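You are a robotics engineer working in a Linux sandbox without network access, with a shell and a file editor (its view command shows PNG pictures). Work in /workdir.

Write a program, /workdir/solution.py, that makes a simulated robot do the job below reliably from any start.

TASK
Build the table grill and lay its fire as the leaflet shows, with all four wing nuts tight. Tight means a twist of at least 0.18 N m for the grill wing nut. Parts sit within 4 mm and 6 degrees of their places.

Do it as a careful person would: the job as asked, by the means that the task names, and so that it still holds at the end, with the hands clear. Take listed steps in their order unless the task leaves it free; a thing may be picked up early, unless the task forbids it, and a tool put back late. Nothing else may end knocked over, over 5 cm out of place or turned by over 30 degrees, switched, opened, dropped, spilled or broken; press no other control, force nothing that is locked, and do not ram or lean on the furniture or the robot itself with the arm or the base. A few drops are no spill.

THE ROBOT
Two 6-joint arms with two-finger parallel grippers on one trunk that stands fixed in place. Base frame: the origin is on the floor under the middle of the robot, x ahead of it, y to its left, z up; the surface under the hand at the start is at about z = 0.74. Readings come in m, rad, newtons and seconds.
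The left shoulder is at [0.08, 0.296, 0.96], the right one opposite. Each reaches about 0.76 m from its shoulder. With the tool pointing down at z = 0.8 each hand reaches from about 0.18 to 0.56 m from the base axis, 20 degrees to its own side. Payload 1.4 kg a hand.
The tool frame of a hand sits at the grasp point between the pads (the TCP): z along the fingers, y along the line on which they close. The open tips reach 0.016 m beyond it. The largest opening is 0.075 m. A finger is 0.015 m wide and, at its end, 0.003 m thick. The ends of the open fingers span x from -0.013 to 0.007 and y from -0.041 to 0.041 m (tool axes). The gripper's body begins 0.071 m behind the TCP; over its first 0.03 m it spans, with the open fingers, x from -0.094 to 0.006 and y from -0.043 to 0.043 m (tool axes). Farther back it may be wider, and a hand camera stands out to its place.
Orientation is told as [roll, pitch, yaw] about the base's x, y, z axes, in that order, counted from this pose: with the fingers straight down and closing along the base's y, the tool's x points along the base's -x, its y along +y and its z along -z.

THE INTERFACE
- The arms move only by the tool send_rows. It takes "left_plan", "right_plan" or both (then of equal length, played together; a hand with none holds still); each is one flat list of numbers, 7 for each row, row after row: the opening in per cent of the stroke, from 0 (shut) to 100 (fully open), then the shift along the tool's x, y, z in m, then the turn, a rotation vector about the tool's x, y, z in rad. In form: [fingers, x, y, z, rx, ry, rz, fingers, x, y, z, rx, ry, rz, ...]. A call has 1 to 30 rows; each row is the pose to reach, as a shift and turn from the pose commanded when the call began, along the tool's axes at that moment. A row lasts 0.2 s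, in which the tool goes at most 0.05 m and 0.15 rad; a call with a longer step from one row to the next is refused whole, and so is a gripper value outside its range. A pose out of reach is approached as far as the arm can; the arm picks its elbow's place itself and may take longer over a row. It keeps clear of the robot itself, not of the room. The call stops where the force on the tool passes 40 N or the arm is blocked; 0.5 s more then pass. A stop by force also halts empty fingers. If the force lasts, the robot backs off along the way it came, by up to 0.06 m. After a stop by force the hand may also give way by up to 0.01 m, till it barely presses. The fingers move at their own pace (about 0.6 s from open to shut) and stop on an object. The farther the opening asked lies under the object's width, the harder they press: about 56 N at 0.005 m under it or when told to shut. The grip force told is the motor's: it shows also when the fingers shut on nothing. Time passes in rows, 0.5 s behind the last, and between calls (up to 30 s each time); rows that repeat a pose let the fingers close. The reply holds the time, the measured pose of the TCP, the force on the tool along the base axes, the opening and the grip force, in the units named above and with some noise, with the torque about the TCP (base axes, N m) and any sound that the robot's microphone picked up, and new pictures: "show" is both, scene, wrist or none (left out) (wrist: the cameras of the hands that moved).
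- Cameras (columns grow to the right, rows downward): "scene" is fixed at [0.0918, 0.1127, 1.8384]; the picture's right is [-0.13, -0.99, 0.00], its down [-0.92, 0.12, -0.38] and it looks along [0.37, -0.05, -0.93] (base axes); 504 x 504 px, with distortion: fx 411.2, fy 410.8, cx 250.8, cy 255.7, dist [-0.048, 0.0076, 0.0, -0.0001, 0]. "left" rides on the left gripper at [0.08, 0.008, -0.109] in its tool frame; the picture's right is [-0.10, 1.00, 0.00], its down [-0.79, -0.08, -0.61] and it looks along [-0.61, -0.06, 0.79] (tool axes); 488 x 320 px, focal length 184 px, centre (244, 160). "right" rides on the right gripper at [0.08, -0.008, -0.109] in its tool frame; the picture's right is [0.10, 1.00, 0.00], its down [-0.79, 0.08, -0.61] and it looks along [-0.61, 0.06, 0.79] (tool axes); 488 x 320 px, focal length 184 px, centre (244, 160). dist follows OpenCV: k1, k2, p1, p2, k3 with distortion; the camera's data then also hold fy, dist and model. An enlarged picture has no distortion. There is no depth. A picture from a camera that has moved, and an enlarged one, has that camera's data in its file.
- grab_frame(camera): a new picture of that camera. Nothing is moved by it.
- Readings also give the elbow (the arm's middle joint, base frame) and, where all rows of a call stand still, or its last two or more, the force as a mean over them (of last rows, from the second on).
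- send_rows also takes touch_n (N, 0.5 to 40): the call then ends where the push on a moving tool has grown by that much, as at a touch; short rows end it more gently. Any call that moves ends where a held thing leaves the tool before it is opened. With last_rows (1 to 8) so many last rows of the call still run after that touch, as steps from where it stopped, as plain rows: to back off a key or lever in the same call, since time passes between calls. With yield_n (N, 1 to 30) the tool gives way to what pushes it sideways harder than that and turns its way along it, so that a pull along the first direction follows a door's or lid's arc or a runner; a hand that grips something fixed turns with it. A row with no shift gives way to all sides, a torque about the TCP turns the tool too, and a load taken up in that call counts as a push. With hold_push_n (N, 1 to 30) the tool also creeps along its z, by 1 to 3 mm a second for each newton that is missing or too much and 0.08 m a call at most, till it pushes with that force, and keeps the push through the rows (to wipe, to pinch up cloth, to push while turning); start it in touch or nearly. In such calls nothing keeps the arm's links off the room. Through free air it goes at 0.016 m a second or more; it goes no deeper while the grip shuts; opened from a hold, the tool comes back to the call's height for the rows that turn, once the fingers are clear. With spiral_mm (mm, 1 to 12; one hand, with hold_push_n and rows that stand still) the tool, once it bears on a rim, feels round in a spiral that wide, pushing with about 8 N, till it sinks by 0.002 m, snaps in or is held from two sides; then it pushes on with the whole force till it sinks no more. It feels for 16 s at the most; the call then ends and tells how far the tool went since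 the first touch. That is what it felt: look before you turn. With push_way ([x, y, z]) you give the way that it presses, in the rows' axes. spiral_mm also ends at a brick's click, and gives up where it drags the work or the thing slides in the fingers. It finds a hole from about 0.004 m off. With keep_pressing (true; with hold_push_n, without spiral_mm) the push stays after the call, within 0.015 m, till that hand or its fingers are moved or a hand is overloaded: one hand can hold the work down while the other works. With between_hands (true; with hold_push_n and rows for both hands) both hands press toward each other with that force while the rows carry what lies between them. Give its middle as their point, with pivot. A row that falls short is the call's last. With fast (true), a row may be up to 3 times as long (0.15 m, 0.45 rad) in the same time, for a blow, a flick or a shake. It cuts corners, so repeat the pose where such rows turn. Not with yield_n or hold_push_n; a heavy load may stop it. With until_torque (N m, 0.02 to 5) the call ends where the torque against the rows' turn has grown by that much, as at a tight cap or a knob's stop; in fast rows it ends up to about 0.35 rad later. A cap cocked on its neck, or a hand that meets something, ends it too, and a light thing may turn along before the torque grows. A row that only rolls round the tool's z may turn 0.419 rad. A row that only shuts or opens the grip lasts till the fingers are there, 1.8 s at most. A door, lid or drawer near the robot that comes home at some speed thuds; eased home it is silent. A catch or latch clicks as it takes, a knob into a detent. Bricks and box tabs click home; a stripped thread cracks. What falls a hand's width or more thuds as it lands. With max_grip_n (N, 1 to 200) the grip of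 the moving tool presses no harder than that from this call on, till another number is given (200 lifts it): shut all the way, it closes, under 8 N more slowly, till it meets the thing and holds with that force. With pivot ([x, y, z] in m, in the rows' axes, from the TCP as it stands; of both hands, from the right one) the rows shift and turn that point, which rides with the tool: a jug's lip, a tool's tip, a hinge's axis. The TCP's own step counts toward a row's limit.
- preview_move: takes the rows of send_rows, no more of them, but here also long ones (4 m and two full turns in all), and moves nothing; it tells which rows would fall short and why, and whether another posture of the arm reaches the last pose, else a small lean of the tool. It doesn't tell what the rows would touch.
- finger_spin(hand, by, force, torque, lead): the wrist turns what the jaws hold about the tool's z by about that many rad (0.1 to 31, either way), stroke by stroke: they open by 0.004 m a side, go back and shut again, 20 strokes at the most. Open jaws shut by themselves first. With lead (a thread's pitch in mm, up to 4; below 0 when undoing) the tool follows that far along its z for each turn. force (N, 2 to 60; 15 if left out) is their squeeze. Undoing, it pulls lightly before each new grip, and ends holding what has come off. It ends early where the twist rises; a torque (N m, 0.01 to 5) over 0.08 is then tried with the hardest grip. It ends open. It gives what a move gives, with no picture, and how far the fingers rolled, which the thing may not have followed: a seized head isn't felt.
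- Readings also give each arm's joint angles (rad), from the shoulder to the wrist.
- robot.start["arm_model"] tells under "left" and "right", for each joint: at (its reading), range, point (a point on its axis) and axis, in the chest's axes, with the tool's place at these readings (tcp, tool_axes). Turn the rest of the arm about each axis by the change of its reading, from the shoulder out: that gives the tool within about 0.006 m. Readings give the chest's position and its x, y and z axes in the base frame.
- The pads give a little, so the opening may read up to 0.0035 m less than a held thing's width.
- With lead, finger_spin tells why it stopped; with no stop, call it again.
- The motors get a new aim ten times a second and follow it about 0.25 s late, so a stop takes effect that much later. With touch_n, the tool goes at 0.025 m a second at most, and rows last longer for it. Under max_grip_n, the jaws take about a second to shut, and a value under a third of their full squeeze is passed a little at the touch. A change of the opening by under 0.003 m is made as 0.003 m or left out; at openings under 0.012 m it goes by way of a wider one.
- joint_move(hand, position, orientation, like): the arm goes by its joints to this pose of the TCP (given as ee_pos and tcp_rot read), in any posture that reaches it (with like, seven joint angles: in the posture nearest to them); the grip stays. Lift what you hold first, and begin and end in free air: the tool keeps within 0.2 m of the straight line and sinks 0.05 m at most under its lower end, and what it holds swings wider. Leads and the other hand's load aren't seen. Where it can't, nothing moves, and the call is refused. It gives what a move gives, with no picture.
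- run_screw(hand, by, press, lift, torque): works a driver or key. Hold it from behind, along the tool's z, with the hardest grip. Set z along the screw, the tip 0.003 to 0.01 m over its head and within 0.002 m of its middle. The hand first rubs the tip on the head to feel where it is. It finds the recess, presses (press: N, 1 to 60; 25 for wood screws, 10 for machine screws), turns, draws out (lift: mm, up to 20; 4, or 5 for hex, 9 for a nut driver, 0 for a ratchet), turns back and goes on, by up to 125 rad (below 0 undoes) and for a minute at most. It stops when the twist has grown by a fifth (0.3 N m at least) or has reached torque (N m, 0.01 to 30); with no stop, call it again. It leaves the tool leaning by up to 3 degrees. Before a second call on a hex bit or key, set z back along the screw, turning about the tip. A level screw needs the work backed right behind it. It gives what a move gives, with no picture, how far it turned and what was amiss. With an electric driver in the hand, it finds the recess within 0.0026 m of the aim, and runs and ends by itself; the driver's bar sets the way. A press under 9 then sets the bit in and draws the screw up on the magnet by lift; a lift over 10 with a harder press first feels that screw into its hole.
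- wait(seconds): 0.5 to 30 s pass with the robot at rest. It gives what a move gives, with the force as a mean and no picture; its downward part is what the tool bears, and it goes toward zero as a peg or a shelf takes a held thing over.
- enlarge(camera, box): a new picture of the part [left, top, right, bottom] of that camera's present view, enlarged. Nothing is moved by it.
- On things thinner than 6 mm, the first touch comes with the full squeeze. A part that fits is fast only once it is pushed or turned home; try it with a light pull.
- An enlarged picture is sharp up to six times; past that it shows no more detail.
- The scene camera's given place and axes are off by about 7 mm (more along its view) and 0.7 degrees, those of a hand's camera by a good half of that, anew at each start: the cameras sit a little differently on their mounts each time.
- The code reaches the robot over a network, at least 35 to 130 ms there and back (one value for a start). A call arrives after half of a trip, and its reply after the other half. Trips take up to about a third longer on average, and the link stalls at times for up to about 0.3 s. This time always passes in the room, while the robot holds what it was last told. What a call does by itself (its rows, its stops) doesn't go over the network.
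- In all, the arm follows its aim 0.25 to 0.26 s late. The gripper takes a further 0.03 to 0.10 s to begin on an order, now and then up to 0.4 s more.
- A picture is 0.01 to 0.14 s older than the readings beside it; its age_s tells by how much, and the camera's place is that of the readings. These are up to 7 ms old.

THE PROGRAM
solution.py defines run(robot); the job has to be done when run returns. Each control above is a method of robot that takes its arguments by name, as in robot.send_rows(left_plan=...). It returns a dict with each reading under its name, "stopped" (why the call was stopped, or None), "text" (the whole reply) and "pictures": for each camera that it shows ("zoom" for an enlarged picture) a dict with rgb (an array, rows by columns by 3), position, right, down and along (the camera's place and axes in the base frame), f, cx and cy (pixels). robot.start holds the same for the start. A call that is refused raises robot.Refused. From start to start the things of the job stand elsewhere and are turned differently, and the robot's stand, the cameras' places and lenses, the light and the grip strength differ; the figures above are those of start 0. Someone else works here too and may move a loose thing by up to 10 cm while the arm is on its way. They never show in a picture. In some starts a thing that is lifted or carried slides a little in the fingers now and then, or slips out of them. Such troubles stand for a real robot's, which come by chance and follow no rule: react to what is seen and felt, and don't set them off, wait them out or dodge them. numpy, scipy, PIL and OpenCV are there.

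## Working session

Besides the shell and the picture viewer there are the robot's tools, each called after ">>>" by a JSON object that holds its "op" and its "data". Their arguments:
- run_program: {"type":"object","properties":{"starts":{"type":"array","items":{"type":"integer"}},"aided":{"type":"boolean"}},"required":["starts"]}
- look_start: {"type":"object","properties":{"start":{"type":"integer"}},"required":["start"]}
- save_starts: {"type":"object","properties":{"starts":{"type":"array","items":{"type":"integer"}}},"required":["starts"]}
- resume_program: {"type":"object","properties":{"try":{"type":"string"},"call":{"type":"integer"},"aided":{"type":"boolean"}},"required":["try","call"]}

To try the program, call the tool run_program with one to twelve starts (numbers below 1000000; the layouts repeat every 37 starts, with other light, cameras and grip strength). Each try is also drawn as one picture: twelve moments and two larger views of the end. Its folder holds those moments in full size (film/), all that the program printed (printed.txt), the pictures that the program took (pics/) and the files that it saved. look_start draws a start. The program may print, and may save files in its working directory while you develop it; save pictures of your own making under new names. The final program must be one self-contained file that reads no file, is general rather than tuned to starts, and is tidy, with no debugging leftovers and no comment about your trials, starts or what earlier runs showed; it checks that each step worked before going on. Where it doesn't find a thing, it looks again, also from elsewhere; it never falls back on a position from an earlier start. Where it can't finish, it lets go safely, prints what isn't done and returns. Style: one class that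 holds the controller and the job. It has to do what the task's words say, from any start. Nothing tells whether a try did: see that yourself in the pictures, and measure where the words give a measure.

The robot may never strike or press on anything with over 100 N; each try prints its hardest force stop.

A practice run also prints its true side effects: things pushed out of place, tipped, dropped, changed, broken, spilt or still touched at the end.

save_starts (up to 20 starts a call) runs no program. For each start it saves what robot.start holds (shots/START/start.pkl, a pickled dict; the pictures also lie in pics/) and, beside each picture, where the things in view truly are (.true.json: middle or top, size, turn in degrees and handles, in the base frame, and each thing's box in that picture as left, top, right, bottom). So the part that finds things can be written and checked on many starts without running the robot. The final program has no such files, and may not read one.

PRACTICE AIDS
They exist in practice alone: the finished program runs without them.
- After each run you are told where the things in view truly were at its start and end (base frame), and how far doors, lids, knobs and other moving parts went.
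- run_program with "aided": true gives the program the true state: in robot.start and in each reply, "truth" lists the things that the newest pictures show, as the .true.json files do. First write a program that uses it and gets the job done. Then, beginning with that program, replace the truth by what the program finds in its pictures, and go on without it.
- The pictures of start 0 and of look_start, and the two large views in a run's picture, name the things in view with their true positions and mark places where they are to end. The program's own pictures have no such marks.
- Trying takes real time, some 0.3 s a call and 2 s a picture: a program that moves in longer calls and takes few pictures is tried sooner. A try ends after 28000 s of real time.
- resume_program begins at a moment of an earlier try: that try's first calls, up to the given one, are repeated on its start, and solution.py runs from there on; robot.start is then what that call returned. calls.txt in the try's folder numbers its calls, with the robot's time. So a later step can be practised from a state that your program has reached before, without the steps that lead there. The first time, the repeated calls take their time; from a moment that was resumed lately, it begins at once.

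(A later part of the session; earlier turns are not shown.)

```bash
cd /workdir; cat src/6_find.py src/7_plan.py
```

```text
    # ------------------------------------------------------------ finding the things

    def all(self, name):
        return [thing for thing in self.things if thing.kind == name]

    def missing(self):
        """How many things of each kind are not known at present, the big ones first."""
        names = "plate, leaflet, bowl, rack, grate, pan, shield stand, leg stand, handle, log, nut, lighter".split(", ")
        names += [KINDS[stand].load[0] for stand in ("leg stand", "shield stand") if self.all(stand)]
        counts = {name: len(getattr(KINDS[name], "seats", [0])) - len(self.all(name)) for name in names}
        return {name: count for name, count in counts.items() if count > 0}

    def forget(self, thing, mistaken=True):
        """Give up a thing, to look for it first where it was thought to be, and warily if that was mistaken."""
        stand = thing.parent in self.all(f"{thing.kind} stand") and thing.parent
        if stand and len(self.group(stand)) > len(self.all(thing.kind)):
            thing = stand
        if mistaken and thing.parent is None:
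            self.phantoms.append(thing)
        self.clues.insert(0, (thing.kind, self.where(thing)[:2, 3]))
        self.things = [other for other in self.things if other is not thing and other.parent is not thing]
        for arm in self.arms:
            if arm.held is thing:
                arm.held, arm.bias = None, arm.empty_bias

    def distance(self, point):
        """How far a point is from the nearer arm's foot."""
        return min(norm(point[:2] - arm.foot[:2, 3]) for arm in self.arms)

    def adopt(self, view, name, place, rest, lodged):
        """Enter a thing that a view shows at this place, with its load if it is a stand."""
        thing, upright = self.add_thing(name, None, place, 1.5 * LODGED), place @ inv(rest)
        if not lodged:
            self.lay(thing, flat(*upright[:2, 3], TABLE, yaw_of(upright)) @ rest, 12)
        if KINDS[name].load:
            load, _, places = KINDS[name].load
            for spot in places:
                self.add_thing(load, thing, pose(np.array(spot) * MM), spread_of((0.6, 0.6, 0.2), (10, 10, 20)))
        self.measure(view, thing, least=0.2)
        self.sites.append(upright[:2, 3])
        if name == "plate":
            self.plate = thing

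    def gather(self, view, names, least, area=WORK_AREA, fallen=False, levels=(0,)):
        """Enter those missing things of these kinds that a view shows; with fallen, however they lie."""
        for name in [name for name in self.missing() if name in names]:
            eye, screens, found = self.where(view.camera), self.screens(view.camera), []
            phantoms, count = [old.place for old in self.phantoms if old.kind == name], self.missing().get(name, 0)
            for rest, level in product(rests_of(name) if fallen and name in ORDER else [np.eye(4)], levels):
                for merit, place in recognise(view, eye, name, screens, area, rest, 2 * count + 4, level):
                    errors = sum(norm((old - place)[:2, 3]) + abs(old - place)[2, 2] / 20 < 0.025 for old in phantoms)
                    found.append((merit - 0.12 * min(errors, 2), place, rest))
            for merit, place, rest in sorted(found, key=lambda find: 0.1 * (find[2][2, 2] < 0.99) - find[0]):
                if merit > least and name in self.missing() and self.possible(name, place, any(levels)):
                    if merit * exposure(view, name, inv(eye) @ place, self.screens(view.camera)) > least:
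                        self.adopt(view, name, place, rest, any(levels))

    def possible(self, name, place, lodged):
        """Whether a kind of thing can be at a place: within reach, in no other thing and, if lodged, on one."""
        body = KINDS[name].body
        points = apply(place, np.r_[body.cloud, body.inner])
        gap = min(clearance(body, apply(inv(place), self.cloud())),
                  *(clearance(thing.body, apply(inv(self.where(thing)), points)) for thing in self.things
                    if thing.kind != f"{name} stand"))
        near = self.distance(place[:3, 3]) < 0.7 + body.high[:2].max()
        return near and -0.006 < gap < (0.006 if lodged else np.inf)

    def survey(self, names, fallen=False):
        """Look for things with the scene camera."""
        self.park(*self.arms)
        lens = self.robot.start["pictures"]["scene"]
        corners = np.vstack([block(*WORK_AREA.T, (TABLE, TABLE + 0.05)), (0.85, 0, 1.0)])
        self.gather(self.picture_of(self.scene, corners, zoom=2.9 * 411 / lens["f"]), names, 0.55, fallen=fallen)

    def viewpoints(self, arm, target, distance):
        """Tool poses from which the hand's camera sees a point past the fingers, with their costs, the best first."""
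        heading = np.arctan2(*(target - arm.foot[:3, 3])[1::-1])
        sighted = arm.mount[:3, 3] + distance * np.array([-0.29, 0, 0.957])
        tools = np.array([tool_pose(target, heading + yaw, tilt) @ pose(-sighted)
                          for yaw in np.arange(-1.75, 1.8, 0.25) for tilt in np.arange(-0.3, 0.8, 0.15)])
        room = leeway(self.posture(arm, tools))
        slant = np.arccos((((tools @ arm.mount)[:, 2, 3] - target[2]) / distance).clip(-1, 1))
        costs = slant ** 2 + 3 * (0.25 - room).clip(0)
        cloud = self.hazards(arm)
        load = arm.held and (arm.held.body, arm.held.place)
        return ((costs[i], tools[i]) for i in np.argsort(costs)[:120]
                if room[i] > 0.05 and hand_clearance(tools[i], STROKE, cloud, load, 0.04) > 0.03)

    def visit(self, target, distance):
        """Bring the free hand's camera that is best placed for it over a point. Gives its arm, if one gets there."""
        choices = [(*found, arm) for arm in self.arms if not arm.held
                   for found in islice(self.viewpoints(arm, target, distance), 1)]
        if not choices:
            return None
        _, tool, arm = min(choices, key=lambda choice: choice[0])
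        arm.opening = STROKE
        self.travel(arm, tool)
        return arm

    def scan(self, spot, names=(), least=0.6, fallen=False, levels=(0,)):
        """Check the things round a spot of the table with a hand's camera, and look for missing ones there."""
        arm = self.visit(np.r_[spot[:2], TABLE], 0.32)
        if not arm:
            return
        view = self.picture(arm.camera, ((0, 0), (488, 300)), 1.9)
        near = [thing for thing in self.things if thing.parent is None and thing.kind not in ("trunk", "leaflet")
                and norm(thing.place[:2, 3] - spot[:2]) < 0.2]
        for thing in near:
            fit = self.measure(view, thing, least=0.55, wide=True)
            shown = exposure(view, thing.kind, fit.T, self.screens(view.camera, self.group(thing)))
            if fit.score < 0.42 and shown == 1 and thing is not self.plate:
                self.forget(thing)
                names = [*names, thing.kind]
        self.gather(view, set(names) & {"leaflet"}, least)
        area = np.clip(spot[:2] + np.array([[-1], [1]]) * (0.14 if any(levels) else 0.22), *WORK_AREA)
        self.gather(view, names, least, area, fallen, levels)

    def search(self, names, fallen=False, sweeps=1):
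        """Look for the missing things of these kinds: where they were, from above, on other things, then all over."""
        def scan(spots, least, levels=(0,)):
            for spot in spots:
                wanted = [name for name in self.missing() if name in names and (name in ORDER or not any(levels))]
                if wanted:
                    self.scan(spot, wanted, least, fallen, levels)

        def nearest(spots):
            return sorted(spots, key=lambda spot: sum(norm(spot - clue) for clue in clues))

        clues = [spot for name, spot in self.clues if name in names][:2]
        scan(clues, 0.6)
        if clues and set(names) & set(self.missing()):
            self.survey(names, fallen)
        big = [thing for thing in self.things[1:] if fallen and not thing.parent and 0.06 < thing.body.high[0] < 0.13]
        for least, shift in [(0.6, np.zeros(2)), (0.47, np.array([0.05, 0.1]))][:sweeps]:
            spots = nearest([*clues, *SWEEP] + shift)
            scan(spots[:4], least)
            scan(nearest(thing.place[:2, 3] + shift / 3 for thing in big)[:3], least + 0.05, LEVELS)
            scan(spots[4:], least)
        self.clues = [(name, spot) for name, spot in self.clues if name in self.missing()]

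    def find_plate(self):
        """Find the foot plate again, with all that stands on it, after it has been shifted."""
        place = self.where(self.plate)
        arm = self.visit(place[:3, 3], 0.32)
        view = self.picture_of(arm.camera if arm else self.scene, self.corners(self.plate), 0.12)
        screens = self.screens(view.camera, self.group(self.plate))
        area = place[:2, 3] + np.array([[-0.13], [0.13]])
        spots = [spot for _, spot in recognise(view, self.where(view.camera), "plate", screens, area)]
        for spot in [*spots, place]:
            yaw = yaw_of(place) + wrap(yaw_of(spot) - yaw_of(place), PI)
            self.lay(self.plate, flat(*spot[:2, 3], TABLE, yaw), 5)
            if self.measure(view, self.plate, least=0.55).score > 0.55:
                return
        raise RuntimeError("the foot plate is not found again")

    def calibrate(self, arm):
        """Learn where the fingers are in the camera's view, then the arm's errors from views of the foot plate."""
        self.travel(arm, tool_pose((0.3, 0.33 * arm.side, 0.89), 0, -0.25))
        for opening in (STROKE, 0.025, 0.05):
            self.set_fingers(arm, opening)
            view = self.picture(arm.camera, ((164, 105), (324, 210)), 3)
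            view.faint = 0.14
            self.measure(view, arm.tool, list(zip(FINGER_TIPS, finger_places(arm.width))), 0.3)
        done = []
        for distance in (0.30, 0.25, 0.22):
            tools = [tool for _, tool in islice(self.viewpoints(arm, self.where(self.plate)[:3, 3], distance), 40)]
            if tools:
                done.append(max(tools, key=lambda tool: min([norm(rotvec(inv(tool) @ t)) for t in done], default=0)))
                self.travel(arm, done[-1])
                if self.look(arm.camera, self.plate, margin=0.05 / len(done)).score < SEEN:
                    self.find_plate()

    def best_of(self, view, thing, places, spread):
        """Measure a thing from that one of these places from which it fits a view best; if none does, it stays."""
        before, fits = (thing.place, self.cov.copy()), []
        self.doubt(thing, spread)
        for thing.place in places:
            fits.append(self.fit(view, thing, [(thing.body, np.eye(4))], self.screens(view.camera, [thing])))
        most = max(len(fit.points) for fit in fits)
        thing.place = places[np.argmax([fit.score * min(len(fit.points), 0.5 * most) for fit in fits])]
        fit = self.measure(view, thing)
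        if fit.score < SEEN:
            thing.place, self.cov = before
        return fit
    # ------------------------------------------------------------ planning

    def loose(self, name):
        return [part for part in self.all(name) if part.seat is None]

    def due(self, name):
        """The loose parts of a kind that may be taken next; any that lie on the grill come first."""
        back, size = inv(self.plate.place), self.plate.body.high[:2]
        loose = self.loose(name)
        return [part for part in loose if (abs(back @ self.where(part))[:2, 3] < size).all()] or loose

    def seats(self, name):
        """The free seats of a kind of part as poses on the foot plate, each in all the turns that will do."""
        base = self.all("bowl")[0].seat @ flat(0, 0, -0.026) if name == "shield" else np.eye(4)
        taken = [part.seat for part in self.all(name) if part.seat is not None]
        spots = [base @ pose(np.array(spot) * MM) for spot in KINDS[name].seats]
        spots = [spot for spot in spots if all(norm((spot - other)[:3, 3]) > 0.01 for other in taken)]
        if name == "bowl" and spots:  # its pockets go to the back unless the arms can hardly work there
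            back, front = sorted(turns_of("plate", spots[0]), key=lambda spot: -(self.plate.place @ spot)[0, 1])
            spots = [back if self.shield_cost(back) < self.shield_cost(front) + 4 else front]
        return [turns_of(name, spot) for spot in spots]

    def guides(self, name, seat):
        """The parts that decide where exactly a seat is."""
        if name in ("bowl", "handle", "nut"):
            reach = 0.2 if name == "bowl" else 0.06
            return [leg for leg in self.all("leg") if norm((leg.seat - seat)[:2, 3]) < reach]
        return self.all({"pan": "", "leg": "", "log": "grate", "lighter": "grate"}.get(name, "bowl"))

    def goal(self, name, seat):
        """A seat's pose in the room."""
        guides, shift = self.guides(name, seat), np.eye(4)
        if name in ("bowl", "handle", "nut"):
            due, found = [np.array([apply(getattr(leg, field), STUD_TIP) for leg in guides]) * (1, 1, 0)
                          for field in ("seat", "place")]
            arms = due - due.mean(0)
            yaw = np.cross(arms, found - found.mean(0))[:, 2].sum() / max((arms ** 2).sum(), 1e-9)
            shift = flat(*found.mean(0), yaw) @ pose(-due.mean(0))
        elif guides:
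            shift = guides[0].place @ inv(guides[0].seat)
        return self.where(self.plate) @ shift @ seat

    def strain(self, arm, tools, lift):
        """What it costs to work at these tool poses; infinite if they, or the poses above, are out of reach."""
        room = np.minimum(leeway(self.posture(arm, tools)), leeway(self.posture(arm, raised(tools, lift))))
        sight = PAD - arm.mount[:3, 3]
        tilt, slant = [np.arccos((-tools[..., 2, :3] @ way).clip(-1, 1)) for way in (UP, sight / norm(sight))]
        cost = (tilt / 0.6) ** 2 + 4 * (slant - 0.7).clip(0) ** 2 + 5 * (0.25 - room).clip(0)
        return np.where((room > 0.035) & (tilt < 1.15), cost, np.inf)

    @staticmethod
    def best_opening(tool, width, cloud, lift):
        """The most room that the open hand has on its way down to a pose, and the opening that gives it."""
        choices = []
        for opening in np.minimum(width + np.array([0.02, 0.013, 0.008]), STROKE):
            room = 0.006
            for height in np.linspace(0, lift, 4):
                if room > 0:
                    room = min(room, hand_clearance(raised(tool, height), opening, cloud, far=0.006))
            choices.append((room, opening))
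            if room > 0.0055:
                break
        return max(choices)

    def plan(self, part, goals, lift, start=None, limit=np.inf, checks=150, known=None, others=None):
        """The cheapest way to take a part and bring it to one of these poses with one grip, if there is one."""
        start = self.where(part) if start is None else start
        grips = grips_of(part.kind, bool(start[2, 2] < 0.95))
        downward = np.maximum(grips[0][:, :, 2] @ start[2], grips[1][:, :, 2] @ goals[0][2]) < -0.4
        takes, holds, widths, costs = [column[downward] for column in grips]
        picks, places = start @ takes, np.array(goals)[:, None] @ holds
        totals = np.array([costs + self.distrust(arm, picks) + self.strain(arm, picks, HOVER)
                           + self.distrust(arm, places) + 1.5 * self.strain(arm, places, lift) for arm in self.arms])
        others = self.cloud(part) if others is None else others
        best, known = None, {} if known is None else known
        checks += len(known)

        def room(tool, width, at, height):
            key = tuple(np.r_[tool.ravel(), width].round(4))
            if key not in known:
                near = others[norm(others - tool[:3, 3]) < 0.26]
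                known[key] = self.best_opening(tool, width, np.vstack([near, apply(at, part.body.cloud)]), height)
            return known[key]

        for index in np.argsort(totals, axis=None):
            side, goal, grip = np.unravel_index(index, totals.shape)
            cost = totals[side, goal, grip]
            if cost >= limit or len(known) > checks:
                break
            first, opening = room(picks[grip], widths[grip], start, HOVER)
            if first > 0.001:
                second, release = room(places[goal, grip], widths[grip], goals[goal], lift)
                cost += 300 * ((0.005 - np.array([first, second])).clip(0)).sum()
                if second > 0.001 and cost < limit:
                    limit, best = cost, Bag(arm=self.arms[side], part=part, goal=goal, take=takes[grip], cost=cost,
                                            hold=holds[grip], width=widths[grip], opening=opening, release=release)
        return best

    def foreseen(self, part):
        """Points on the things besides a part, and on the grill as it will stand."""
        grill = [apply(self.where(self.plate) @ pose(np.array(seat) * MM), KINDS[name].body.cloud)
                 for name in ("leg", "bowl", "handle", "nut") for seat in KINDS[name].seats]
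        return np.vstack([self.cloud(part), *grill])

    def distrust(self, arm, tools):
        """The cost of these tool poses for being like the ones that have led to trouble."""
        return sum(np.exp(-((tools - tool) ** 2 * (5, 5, 5, 1000)).sum((-1, -2)))
                   for other, tool in self.tried if other is arm)

    def shield_cost(self, seat):
        """What it costs to bring the wind shield to the pockets of a bowl on this seat."""
        goal = self.goal("bowl", seat) @ pose(np.subtract(KINDS["shield"].seats[0], KINDS["bowl"].seats[0]) * MM)
        plans = [self.plan(part, turns_of("shield", goal), 0.04) for part in self.all("shield")]
        return sum(plan.cost if plan else 99 for plan in plans)

    def plan_step(self, name):
        """The plan for the hardest of a kind's free seats, with the part that suits it best."""
        plans = []
        for seats in self.seats(name):
            goals, best = [self.goal(name, seat) for seat in seats], None
            for part in self.due(name):
                best = self.plan(part, goals, KINDS[name].lead * MM + 0.02, limit=best.cost if best else np.inf) or best
            if best:
                best.seat = seats[best.goal]
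                plans.append(best)
        return max(plans, key=lambda plan: plan.cost, default=None)

    def free_spots(self, part):
        """Upright poses for a part with room round them, the handiest first. The grate may lie across the bowl."""
        if part.kind == "grate":
            yield from (self.where(self.all("bowl")[0]) @ flat(x, 0, 0.045, PI / 2) for x in (0, 0.025, -0.025))
        points = np.mgrid[0.24:0.56:0.02, -0.4:0.5:0.02].reshape(2, -1).T
        inside = np.minimum(points - np.min(self.sites, 0), np.max(self.sites, 0) - points).min(1)
        points = points[inside > 0.3 * part.body.high[0]]
        cloud, used = self.cloud(part), []
        for point in points[np.argsort(norm((points - (0.34, 0)) * (1.5, 1)))]:
            if all(norm(point - other) > 0.05 for other in used):
                near = cloud[norm(cloud[:, :2] - point) < 0.18] * (1, 1, 0) + (0, 0, TABLE + 0.002)
                for yaw in np.arange(0, KINDS[part.kind].period - 0.01, PI / 6):
                    spot = flat(*point, TABLE, yaw)
                    if (abs(apply(inv(spot), near))[:, :2] - part.body.high[:2]).max(1).min(initial=1) > 0.02:
                        used.append(point)
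                        yield spot

    def plan_relay(self, name, direct):
        """The plan to set a part down from where it goes home much better than by the direct plan, if there is one."""
        seats = turns_of(name, direct.seat) if direct else sum(self.seats(name), [])
        goals = [self.goal(name, seat) for seat in seats]
        best, limit = None, direct.cost - 1.5 if direct else np.inf
        for part in self.due(name) if limit > 0.5 and name != "shield" else ():
            known = {}
            alone = self.plan(part, [self.where(part)], 0, known=known) or self.where(part)[2, 2] < 0.9
            for spot in islice(self.free_spots(part), 72 if alone else 0):
                spots = turns_of(name, spot)
                first = len(known) < 700 and self.plan(part, spots, 0.025, None, limit / 0.3, 30, known)
                rest = first and limit - 0.3 * first.cost
                second = first and self.plan(part, goals, KINDS[name].lead * MM + 0.02, spot, rest, 30, known)
                if second:
                    best, limit = first, second.cost + 0.3 * first.cost - 0.3
                    best.spot, best.rest = spots[first.goal], np.eye(4)
        return best

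    def plan_turn(self, part):
        """The plan to set a fallen part down so that it tips upright or else lies handier for that, if there is one.

        A nut goes on a handle, since the hand can lean farther up there.
        """
        rest = max(rests_of(part.kind), key=lambda rest: rest[2, :3] @ self.where(part)[2, :3])
        if rest[2, 2] > 0.95 or not self.plan(part, [self.where(part)], 0):
            return None
        lean, known = leaning(part.body, rest), {}
        points = [apply(self.where(handle), handle.body.high * UP) for handle in self.all("handle") if part.kind == "nut"]
        points += list(dict.fromkeys(tuple(spot[:3, 3]) for spot in self.free_spots(part)))[:25]
        spots = np.array([[flat(*point, yaw) for yaw in np.arange(12) * PI / 6] for point in points])
        for end, frames in product((lean, rest), spots):
            goals = (np.vstack(spots[:2]) if part.kind == "nut" else frames) @ lean
            if end is rest:
                frames = [frame for frame in frames if self.plan(part, goals, 0.025, frame @ rest, 17, 30, known)]
            plan = len(frames) and self.plan(part, frames @ end, 0.025, None, 18, 60, known)
            if plan:
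                plan.spot, plan.rest = frames[plan.goal], end
                return plan
        return None

    def face_up(self, part):
        """Of the faces that a fallen part may as well stand on, settle on that to which it is turned most easily."""
        goals = [flat(*part.place[:2, 3], TABLE, yaw) for yaw in np.arange(12) * PI / 6]
        plans = [self.plan(part, goals, 0.025, part.place @ roll, checks=40) for roll in KINDS[part.kind].rolls]
        roll = KINDS[part.kind].rolls[np.argmin([plan.cost if plan else np.inf for plan in plans])]
        self.lay(part, part.place @ roll)

    @staticmethod
    def topples(part, way):
        """Whether a part is a handle on its edge, which falls flat when its top is drawn this way."""
        return part.kind == "handle" and abs(part.place[:3, 2] @ way) > 0.96

    def shifts(self, part, way):
        """Ever longer shifts of a part with their costs, if any makes it easier to grip, nearer or more free."""
        others = self.cloud(part, *self.all("trunk")) * (1, 1, 0) + (0, 0, TABLE + 0.003)
        fixed = self.cloud(*(thing for thing in self.things if thing.kind in ORDER and not thing.parent))
        shifts, rooms, costs = np.outer(np.arange(9) * 0.01, way), [], []
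        for shift in shifts:
            moved = pose(shift) @ part.place
            if costs and clearance(part.body, apply(inv(moved), fixed)) < 0.003:
                break
            rooms.append(max(clearance(part.body, apply(inv(moved), others)), 0))
            bumps = sum(room < min(rooms[0], 0.002) for room in rooms)
            remote = max(self.distance(moved[:3, 3]) - 0.44, 0) + 3 * max(0.25 - moved[0, 3], 0)
            grip = self.plan(part, [moved], 0, moved, 14, 40)
            costs.append(40 * (remote - rooms[-1]) + 4 * norm(shift) + 0.8 * bumps + (grip.cost if grip else 14) / 2)
        if self.topples(part, way) and len(costs) > 3:
            costs[3] -= 10
        costs = np.where(np.less(costs, costs[0] - 0.3), costs, np.inf)
        return list(zip(costs, shifts)) if costs.min() < np.inf else []

    def hooks(self, part, way):
        """Arms and tool poses from which the shut fingers draw a part a way, with their costs and how they ride up.

        Steep fingers behind a square upper edge on the part's middle line are best; pressing on its top is worst.
        """
        start, choices = self.where(part), []
        points = apply(start, part.body.cloud)
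        tops = points[points[:, 2] > points[:, 2].max() - 0.001]
        gaps, behind, solid = [-depth_in(part.body.planes, apply(inv(start), probes - 0.002 * UP))
                               for probes in (tops - HOOK * way, tops - 0.014 * way, [tops.mean(0)])]
        free = (np.minimum(gaps, behind) > 0.0045) & (not self.topples(part, way))
        tips = tops[free] - HOOK * way
        tips = np.array([tops.mean(0), *(tips[norm(tips - tip) < 0.009].mean(0) for tip in tips[::4])])
        hooked = np.arange(len(tips)) > 0
        tolls = (np.r_[3 if solid < 0.009 else np.inf, 500 * (HOOK - gaps[free][::4])]
                 + 2 * abs(np.cross(tips - points.mean(0), way)[:, 2]) / part.body.high[:2].max())
        for arm, lean, roll in product(self.arms, np.arange(12) * 0.1, np.arange(8) * PI / 4):
            for heading in np.arctan2(*(start - arm.foot)[1::-1, 3]), PI:
                turn = pointing(heading, lean, roll)
                tools = np.tile(turn, (len(tips), 1, 1))
                tools[:, :3, 3] += tips - np.outer(hooked, way) * ((apply(turn, FINGER_ENDS) @ way).max() - 0.002)
                room = np.minimum(leeway(self.posture(arm, tools)), leeway(self.posture(arm, raised(tools, 0.03))))
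                rides = np.where(hooked, riding(turn, way), 1)
                costs = tolls + 2 * rides ** 2 + lean ** 2 + 3 * (0.25 - room).clip(0) + self.distrust(arm, tools)
                reached = sorted(np.flatnonzero((room > 0.035) & (costs < np.inf)), key=costs.item)
                choices += [(costs[i], arm, tools[i], rides[i]) for i in {*reached[:4:3], *reached[-1:]}]
        return sorted(choices, key=lambda choice: choice[0])

    def plan_drag(self, part):
        """The arm, the tool's pose at a part (in its frame) and the shift with which to draw it to a handier place."""
        others, best = self.cloud(part), Bag(cost=np.inf)
        others = others[norm(others - self.where(part)[:3, 3]) < 0.35]
        for way in np.c_[ring(1.0), np.zeros(16)]:
            shifts = self.shifts(part, way)
            for toll, arm, tool, ride in self.hooks(part, way) if shifts else ():
                low = raised(tool, -HOOK * (1 - ride))
                for cost, shift in shifts if toll + min(cost for cost, _ in shifts) < best.cost else ():
                    moved = pose(shift * 1.1) @ low if shift.any() else raised(tool, 0.03)
                    if leeway(self.posture(arm, moved)) < 0.03 or hand_clearance(moved, 0, others, far=0.003) < 0.002:
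                        break
                    if toll + cost < best.cost:
                        best = Bag(cost=toll + cost, arm=arm, part=part, take=inv(part.place) @ tool, shift=shift,
                                   opening=0, press=ride * min(4 + 170 * part.body.high[:2].min(), 12))
        return best if best.cost < np.inf else None
```

```bash
cd /workdir; sed -n 1,290p src/8_work.py
```

```text
    # ------------------------------------------------------------ taking and setting

    def approach(self, plan, heights):
        """Bring the fingers to a part by these heights, looking at it on the way."""
        arm, part = plan.arm, plan.part
        planned = self.where(part)
        arm.opening = plan.opening
        self.tried.append((arm, planned @ plan.take))
        self.travel(arm, raised(planned @ plan.take, heights[0] + HOVER / 2))
        for height in (*heights, None):
            stand = part.parent if part.parent is not self.plate else None
            view = self.picture_of(arm.camera, self.corners(part, stand or part), 0.01 + (height or 0))
            if part.parent:
                self.measure(view, part.parent, least=0.45, wide=True)
            fit = self.measure(view, part, wide=True)
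            if fit.score < SEEN and len(fit.points) > HIDDEN:
                self.forget(part)
                raise RuntimeError(f"the {part.kind} is not where it was")
            if norm(self.corners(part) - apply(planned, part.body.box)).max() > 0.016 and height:
                raise RuntimeError(f"the {part.kind} lies elsewhere than planned")
            if height is not None:
                tool = raised(self.where(part) @ plan.take, height)
                self.move(arm, tool, 0.5 if height else 0.3)
            if height:
                self.settle(arm, tool, JAWS, 0.003 if height > 0.02 else 0.0018, 0.3)

    def close_in(self, arm, tool, within):
        """Bring the open fingers, which are round a part, exactly to their pose."""
        self.settle(arm, tool, JAWS, within, tries=3)
        self.settle(arm, tool, JAWS, 0.003, tries=3)
        if self.miss(arm, tool) > 0.004:
            raise RuntimeError(f"the {arm.name} hand does not get into place")

    def grasp(self, plan, squeeze):
        arm, part = plan.arm, plan.part
        self.close_in(arm, self.where(part) @ plan.take, 0.0014)
        actual = inv(self.where(arm.tool)) @ self.where(part)
        self.set_fingers(arm, 0, max_grip_n=squeeze)
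        wedge = 0.03 * norm(rotvec(inv(plan.take) @ plan.hold))
        if not max(plan.width - 0.0045, 0.0008) < arm.width < plan.width + wedge + 0.003:
            self.unsettle(part, arm.camera)
            raise RuntimeError(f"the fingers missed the {part.kind}")
        # The pads centre the part and square it up; along them it stays where it was.
        slide = unstep(pose(-PAD) @ actual @ plan.hold @ pose(PAD)) * (1, 0, 1, 0, 1, 0)
        place = pose(PAD) @ step(slide) @ pose(-PAD) @ inv(plan.hold)
        self.put(part, arm.tool, place, spread_of((1.2, 0.6, 1), (40, 60, 25)), inv(place) @ pose(PAD))
        arm.held, arm.plan, arm.empty_bias = part, plan, arm.bias

    def draw_up(self, arm, level, forces):
        """Draw the held part up its stand, with one of these forces after the other, till the tool is at a level."""
        start = self.where(arm.tool)
        for force in forces:
            self.move(arm, raised(start, level - start[2, 3]), 0.25, learn=0, force=force)
            if self.where(arm.tool)[2, 3] > level - 0.001:
                return
        raise RuntimeError(f"the {arm.held.kind} sticks in its stand")

    def take(self, plan):
        """Grip a part and lift it.

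        One that is taken aslant from a stand would jam there, so it is held lightly and pressed upright till it is
        nearly out.
        """
        arm, part, squeeze = plan.arm, plan.part, KINDS[plan.part.kind].squeeze
        stood = part.parent not in (None, self.plate)
        across = self.where(part)[:3, 1] * np.sign((plan.take - plan.hold)[1, 2].round(3))
        lightly = stood and across.any()
        self.approach(plan, (0.022, 0.0) if plan.opening > plan.width + 0.015 else (0.026, 0.014, 0.0))
        self.grasp(plan, 15 if lightly else squeeze)
        part.seat, level = None, self.where(arm.tool)[2, 3]
        if lightly:
            upright = across * min(0.18 * self.reply[f"{arm.name}_grip_force"], 4)
            self.draw_up(arm, level + 0.015, [UP * 0.4 * n + upright * (1 + 0.4 * np.sin(2 * n)) for n in range(20)])
            self.drive(arm, [arm.joints.q], learn=0)
            self.set_fingers(arm, 0, max_grip_n=squeeze)
        if stood:
            self.draw_up(arm, level + 0.025, [UP * (1 + 1.5 * n) + across * 0.5 * n * (n % 2) for n in range(14)])
        self.withdraw(arm, 0.02 if stood else HOVER, learn=0.8)
        self.see_held(self.picture_of(arm.camera, self.corners(part)), part)

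    def see_held(self, view, part):
        """Measure a part in the fingers, in which it may have swung round. Gives the fit."""
        fit = self.measure(view, part, wide=True)
        if fit.score < 0.45 and len(fit.points) > HIDDEN:
            places = [pose(PAD, (0, swing, 0)) @ pose(-PAD) @ part.place for swing in np.arange(-5, 6) * 0.25]
            fit.score = self.best_of(view, part, places, spread_of(2, 60)).score
        return fit

    def drag(self, plan):
        """Draw a part over the table with the shut fingers behind one of its upper edges, and find it again."""
        arm, part = plan.arm, plan.part
        self.approach(plan, (0.006,))
        tool, way = raised(part.place @ plan.take, -HOOK), plan.shift / norm(plan.shift)
        goal = pose(plan.shift + way * HOOK / 2) @ tool
        stopped = self.move(arm, tool, 0.15, learn=0, force=-UP * plan.press / 2)
        for pull in (0.5, 2, 4):
            if not stopped and (goal - self.where(arm.tool))[:3, 3] @ way > 0.008:
                stopped = self.move(arm, goal, 0.15, learn=0, force=way * pull + (0.4 * way - UP) * plan.press)
        self.drive(arm, [arm.joints.q], learn=0)
        before, part.place = part.place, flat(*(self.where(arm.tool) - tool)[:2, 3], 0) @ part.place
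        self.withdraw(arm, 0.03)
        self.forget(part, False)
        self.search([part.kind], True)
        if any(norm((other.place - before)[:2, 3]) < 0.004 for other in self.loose(part.kind)):
            raise RuntimeError(f"the {part.kind} does not follow the fingers")

    def withdraw(self, arm, height=0.04, learn=0.3):
        """Lift the hand or, if it is caught, draw it back along its fingers."""
        tool = self.where(arm.tool)
        if self.move(arm, self.lifted(arm, tool, tool[2, 3] + height), 0.35, learn=learn):
            self.move(arm, tool @ pose((0, 0, -height)), 0.2, learn=0)

    def steer(self, arm, seat, shift):
        """The tool's pose at which the held part has this shift from its seat."""
        return pose(shift) @ self.goal(arm.held.kind, seat) @ inv(arm.held.place)

    def sight(self, arm, seat):
        """Measure the held part and what it is to meet in one view. Tells whether the grill was seen."""
        part = arm.held
        view = self.picture_of(arm.camera, self.corners(part, self.plate))
        fit = self.see_held(view, part)
        seen = self.measure(view, self.plate, least=0.45, wide=True).score > 0.45
        seen |= any([self.measure(view, guide).score > 0.6 for guide in self.guides(part.kind, seat)])
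        # The shield's own hand sees it only on edge.
        for camera in (self.arms[arm.side > 0].camera, self.scene) if part.kind == "shield" else ():
            view = self.picture_of(camera, self.corners(part, self.plate), 0.015, zoom=5)
            if self.measure(view, self.plate, least=0.45, wide=True).score > 0.45:
                if self.see_held(view, part).score > SEEN:
                    return seen
        if fit.score < 0.4 and len(fit.points) > HIDDEN:
            raise RuntimeError(f"the {part.kind} is not seen in the fingers")
        return seen

    def offset(self, arm, seat):
        """The held part's step from its seat, in the axes of the room."""
        goal, actual = self.goal(arm.held.kind, seat), self.where(arm.held)
        return np.r_[(actual - goal)[:3, 3], rotvec(actual @ inv(goal))]

    def hover(self, plan, shift):
        """Line the held part up at this shift from its seat."""
        arm, part = plan.arm, plan.part
        foot = apply(part.place, part.body.box[:4])
        self.move(arm, self.steer(arm, plan.seat, shift), speed=0.3)
        for _ in range(2):
            self.sight(arm, plan.seat)
            if self.settle(arm, self.steer(arm, plan.seat, shift), foot, KINDS[part.kind].play * MM, 0.3, 3):
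                break

    def lower(self, plan, shift, speed=0.1):
        """Lower the held part toward this shift from its seat. Gives the step from the seat that is then seen."""
        self.move(plan.arm, self.steer(plan.arm, plan.seat, shift), speed, learn=0)
        swing = plan.part.body.high[:2].max() * np.array([60, 350, 60])  # a long part gives way where it lands
        self.doubt(plan.part, spread_of((0.2, 0, 0.2), swing), inv(plan.part.place) @ pose(PAD))
        self.sight(plan.arm, plan.seat)
        return self.offset(plan.arm, plan.seat)

    def enter(self, plan):
        """Bring the held part into what guides it; each try that lands beside it teaches the next its aim."""
        this = KINDS[plan.part.kind]
        lead = touch = this.lead * MM
        aside, foot = np.zeros(2), this.body.box[:4]
        for attempt in range(10):
            self.hover(plan, (*aside, touch + 0.004 + 0.02 * this.body.high[0]))
            offset = self.lower(plan, (*aside, touch - this.push * MM))
            off = apply(inv(self.goal(plan.part.kind, plan.seat)) @ self.where(plan.part), foot) - foot
            lined_up = abs(off[:, :2]).max() < this.play * MM
            inside = off[:, 2].max() < lead - 0.0022 or lined_up and off[:, 2].min() < lead - 0.003
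            if inside and (this.guided or norm(offset[:2]) < 0.0015 + 0.0002 * attempt):
                return offset
            touch = np.clip(offset[2], lead, lead + 0.004)
            dither = 0.0002 * min(attempt, 4) * np.array([np.cos(2.4 * attempt), np.sin(2.4 * attempt)])
            aside = np.clip(aside - 0.6 * (offset[:2] - dither), -0.003, 0.003)
        raise RuntimeError(f"the {plan.part.kind} does not go in")

    def set_in(self, plan):
        """Carry the held part to its seat and set it down there."""
        arm, name = plan.arm, plan.part.kind
        above = UP * (KINDS[name].lead * MM + 0.02)
        self.tried.append((arm, self.goal(name, plan.seat) @ plan.hold))
        self.travel(arm, self.steer(arm, plan.seat, above))
        if not self.sight(arm, plan.seat):
            self.find_plate()
            self.travel(arm, self.steer(arm, plan.seat, above))
        offset, rest = self.enter(plan), THREAD if name == "nut" else 0
        if offset[2] > rest + 0.02:
            offset = self.lower(plan, UP * (rest + 0.008), 0.2)
        for depth, over in ((0.002, 0.0015), (0.007, 0.0015), (0.014, 0.002), (0.025, 0.003)):
            if offset[2] > rest + over and norm(offset[:2]) < 0.0035:
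                offset = self.lower(plan, UP * (rest - depth), 0.12)
        if abs(offset[2] - rest) > 0.003 or norm(offset[:2]) > 0.0035:
            raise RuntimeError(f"the {name} does not go home")

    def let_go(self, arm, parent):
        """End any push and open the fingers; the part is then thought to stay on this parent where it is."""
        part = arm.held
        self.put(part, parent, inv(self.where(parent)) @ self.where(part), spread_of(1.2, (15, 15, 30)))
        arm.held, arm.bias = None, arm.empty_bias
        self.drive(arm, [arm.joints.q], learn=0)
        self.set_fingers(arm, arm.plan.release)

    def set_down(self, arm, spot, rest=np.eye(4)):
        """Put the held part down on a spot in this rest; from one that only leans, it tips upright."""
        part = arm.held
        self.travel(arm, raised(spot @ rest @ inv(part.place), 0.025))
        self.look(arm.camera, part)
        self.move(arm, raised(spot @ rest @ inv(part.place), -0.005), speed=0.15, learn=0)
        self.let_go(arm, None)
        found = part.place @ inv(rest)
        self.lay(part, flat(*found[:2, 3], spot[2, 3], yaw_of(found)) @ (rest if rest[2, 2] < 0.5 else np.eye(4)))
        self.withdraw(arm)

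    def put_aside(self, arm):
        """Set the held part down on the free spot that its grip reaches best."""
        part, cloud = arm.held, self.foreseen(arm.held)
        spots = [turn for spot in islice(self.free_spots(part), 100) for turn in turns_of(part.kind, spot)]
        for part.place in (part.place, inv(arm.plan.hold)):
            tools = np.reshape(spots, (-1, 4, 4)) @ inv(part.place)
            costs = self.strain(arm, tools, 0.025)
            for i in np.argsort(costs)[:300]:
                if costs[i] < np.inf and hand_clearance(tools[i], arm.plan.release, cloud) > 0.001:
                    return self.set_down(arm, spots[i])
        raise RuntimeError(f"there is no room to set the {part.kind} down")

    def leave(self, plan):
        """Let go of a part on its seat, and see that it sits there."""
        arm, part = plan.arm, plan.part
        self.let_go(arm, self.plate)
        part.seat, part.turned, part.tight = plan.seat, 0.0, False
        part.place = flat(*part.place[:2, 3], plan.seat[2, 3] + THREAD * (part.kind == "nut"), yaw_of(part.place))
        self.withdraw(arm)
        if not self.sitting(arm, [part]):
            self.inspect([part])

    def sitting(self, arm, parts):
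        """Those of these parts that a hand's camera clearly sees on their seats."""
        view = self.picture_of(arm.camera, self.corners(*parts, self.plate))
        self.measure(view, self.plate, least=0.45, wide=True)
        for part in parts:
            part.score = self.measure(view, part, wide=True).score
        return [part for part in parts if part.score > 0.62 and not self.astray(part)]

    def astray(self, part):
        """Whether a part is farther from its seat than it may be, with a margin for the error of seeing."""
        off = inv(self.goal(part.kind, part.seat)) @ self.where(part)
        centre, turn = part.body.box.mean(0), rotvec(off) * (1, 1, part.kind not in ("nut", "lighter"))
        shift = apply(off, centre) - centre
        if part.kind == "nut":
            shift[2] = max(shift[2] - THREAD, 0)
        return norm(shift) > 0.0032 or norm(turn) > 0.085

    def inspect(self, parts):
        """Look at seated parts from above; one that is off its seat, or gone, counts as loose again."""
        for distance in (0.22, 0.27):
            arm = parts and self.visit(self.corners(*parts).mean(0), distance)
            if arm:
                good = self.sitting(arm, parts)
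                parts = [part for part in parts if part not in good]
        for part in parts:
            if part.score < 0.45:
                self.forget(part)
            elif self.astray(part):
                part.seat = None
            else:
                continue
            raise RuntimeError(f"the {part.kind} does not sit in its place")

    # ------------------------------------------------------------ the wing nuts

    def widest_stroke(self, nut):
        """The arm, the tilt and the first and last yaw with which a hand can turn a nut farthest."""
        centre, cloud, choices = apply(self.where(nut), NUT_GRIP), self.cloud(nut), []
        cloud = cloud[cloud[:, 2] > centre[2] - 0.008]
        for arm in self.arms:
            yaws = np.arctan2(*(centre - arm.foot[:3, 3])[1::-1]) + np.arange(2.4, -2.4, -0.1)
            for tilt in np.arange(0, 0.7, 0.11):
                tools = np.array([tool_pose(centre, yaw, tilt) @ pose(-PAD) for yaw in yaws])
                reached = (leeway(self.posture(arm, tools)) > 0.04) & (leeway(self.posture(arm, raised(tools, 0.02))) > 0)
                free = [fits and hand_clearance(tool, 0.046, cloud) > 0.004 for fits, tool in zip(reached, tools)]
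                for first, last in np.flatnonzero(np.diff([False, *free, False])).reshape(-1, 2):
                    span = yaws[first] - yaws[last - 1]
                    spare = max(span - 3.5, 0) / 2
                    choices.append((min(span, 3.5) - tilt, arm, tilt, yaws[first] - spare, yaws[last - 1] + spare))
        if not choices:
            raise RuntimeError("a wing nut cannot be reached")
        return max(choices, key=lambda choice: choice[0])[1:]

    def twist(self, arm, nut, tilt, first, last, lift=0.0, speed=1.0, **options):
        """Turn the tool about a nut's stud from one yaw to another."""
        centre = apply(self.where(nut), NUT_GRIP) + UP * lift
        tools = [tool_pose(centre, yaw, tilt) @ pose(-PAD) for yaw in np.linspace(first, last, 25)[1:]]
```

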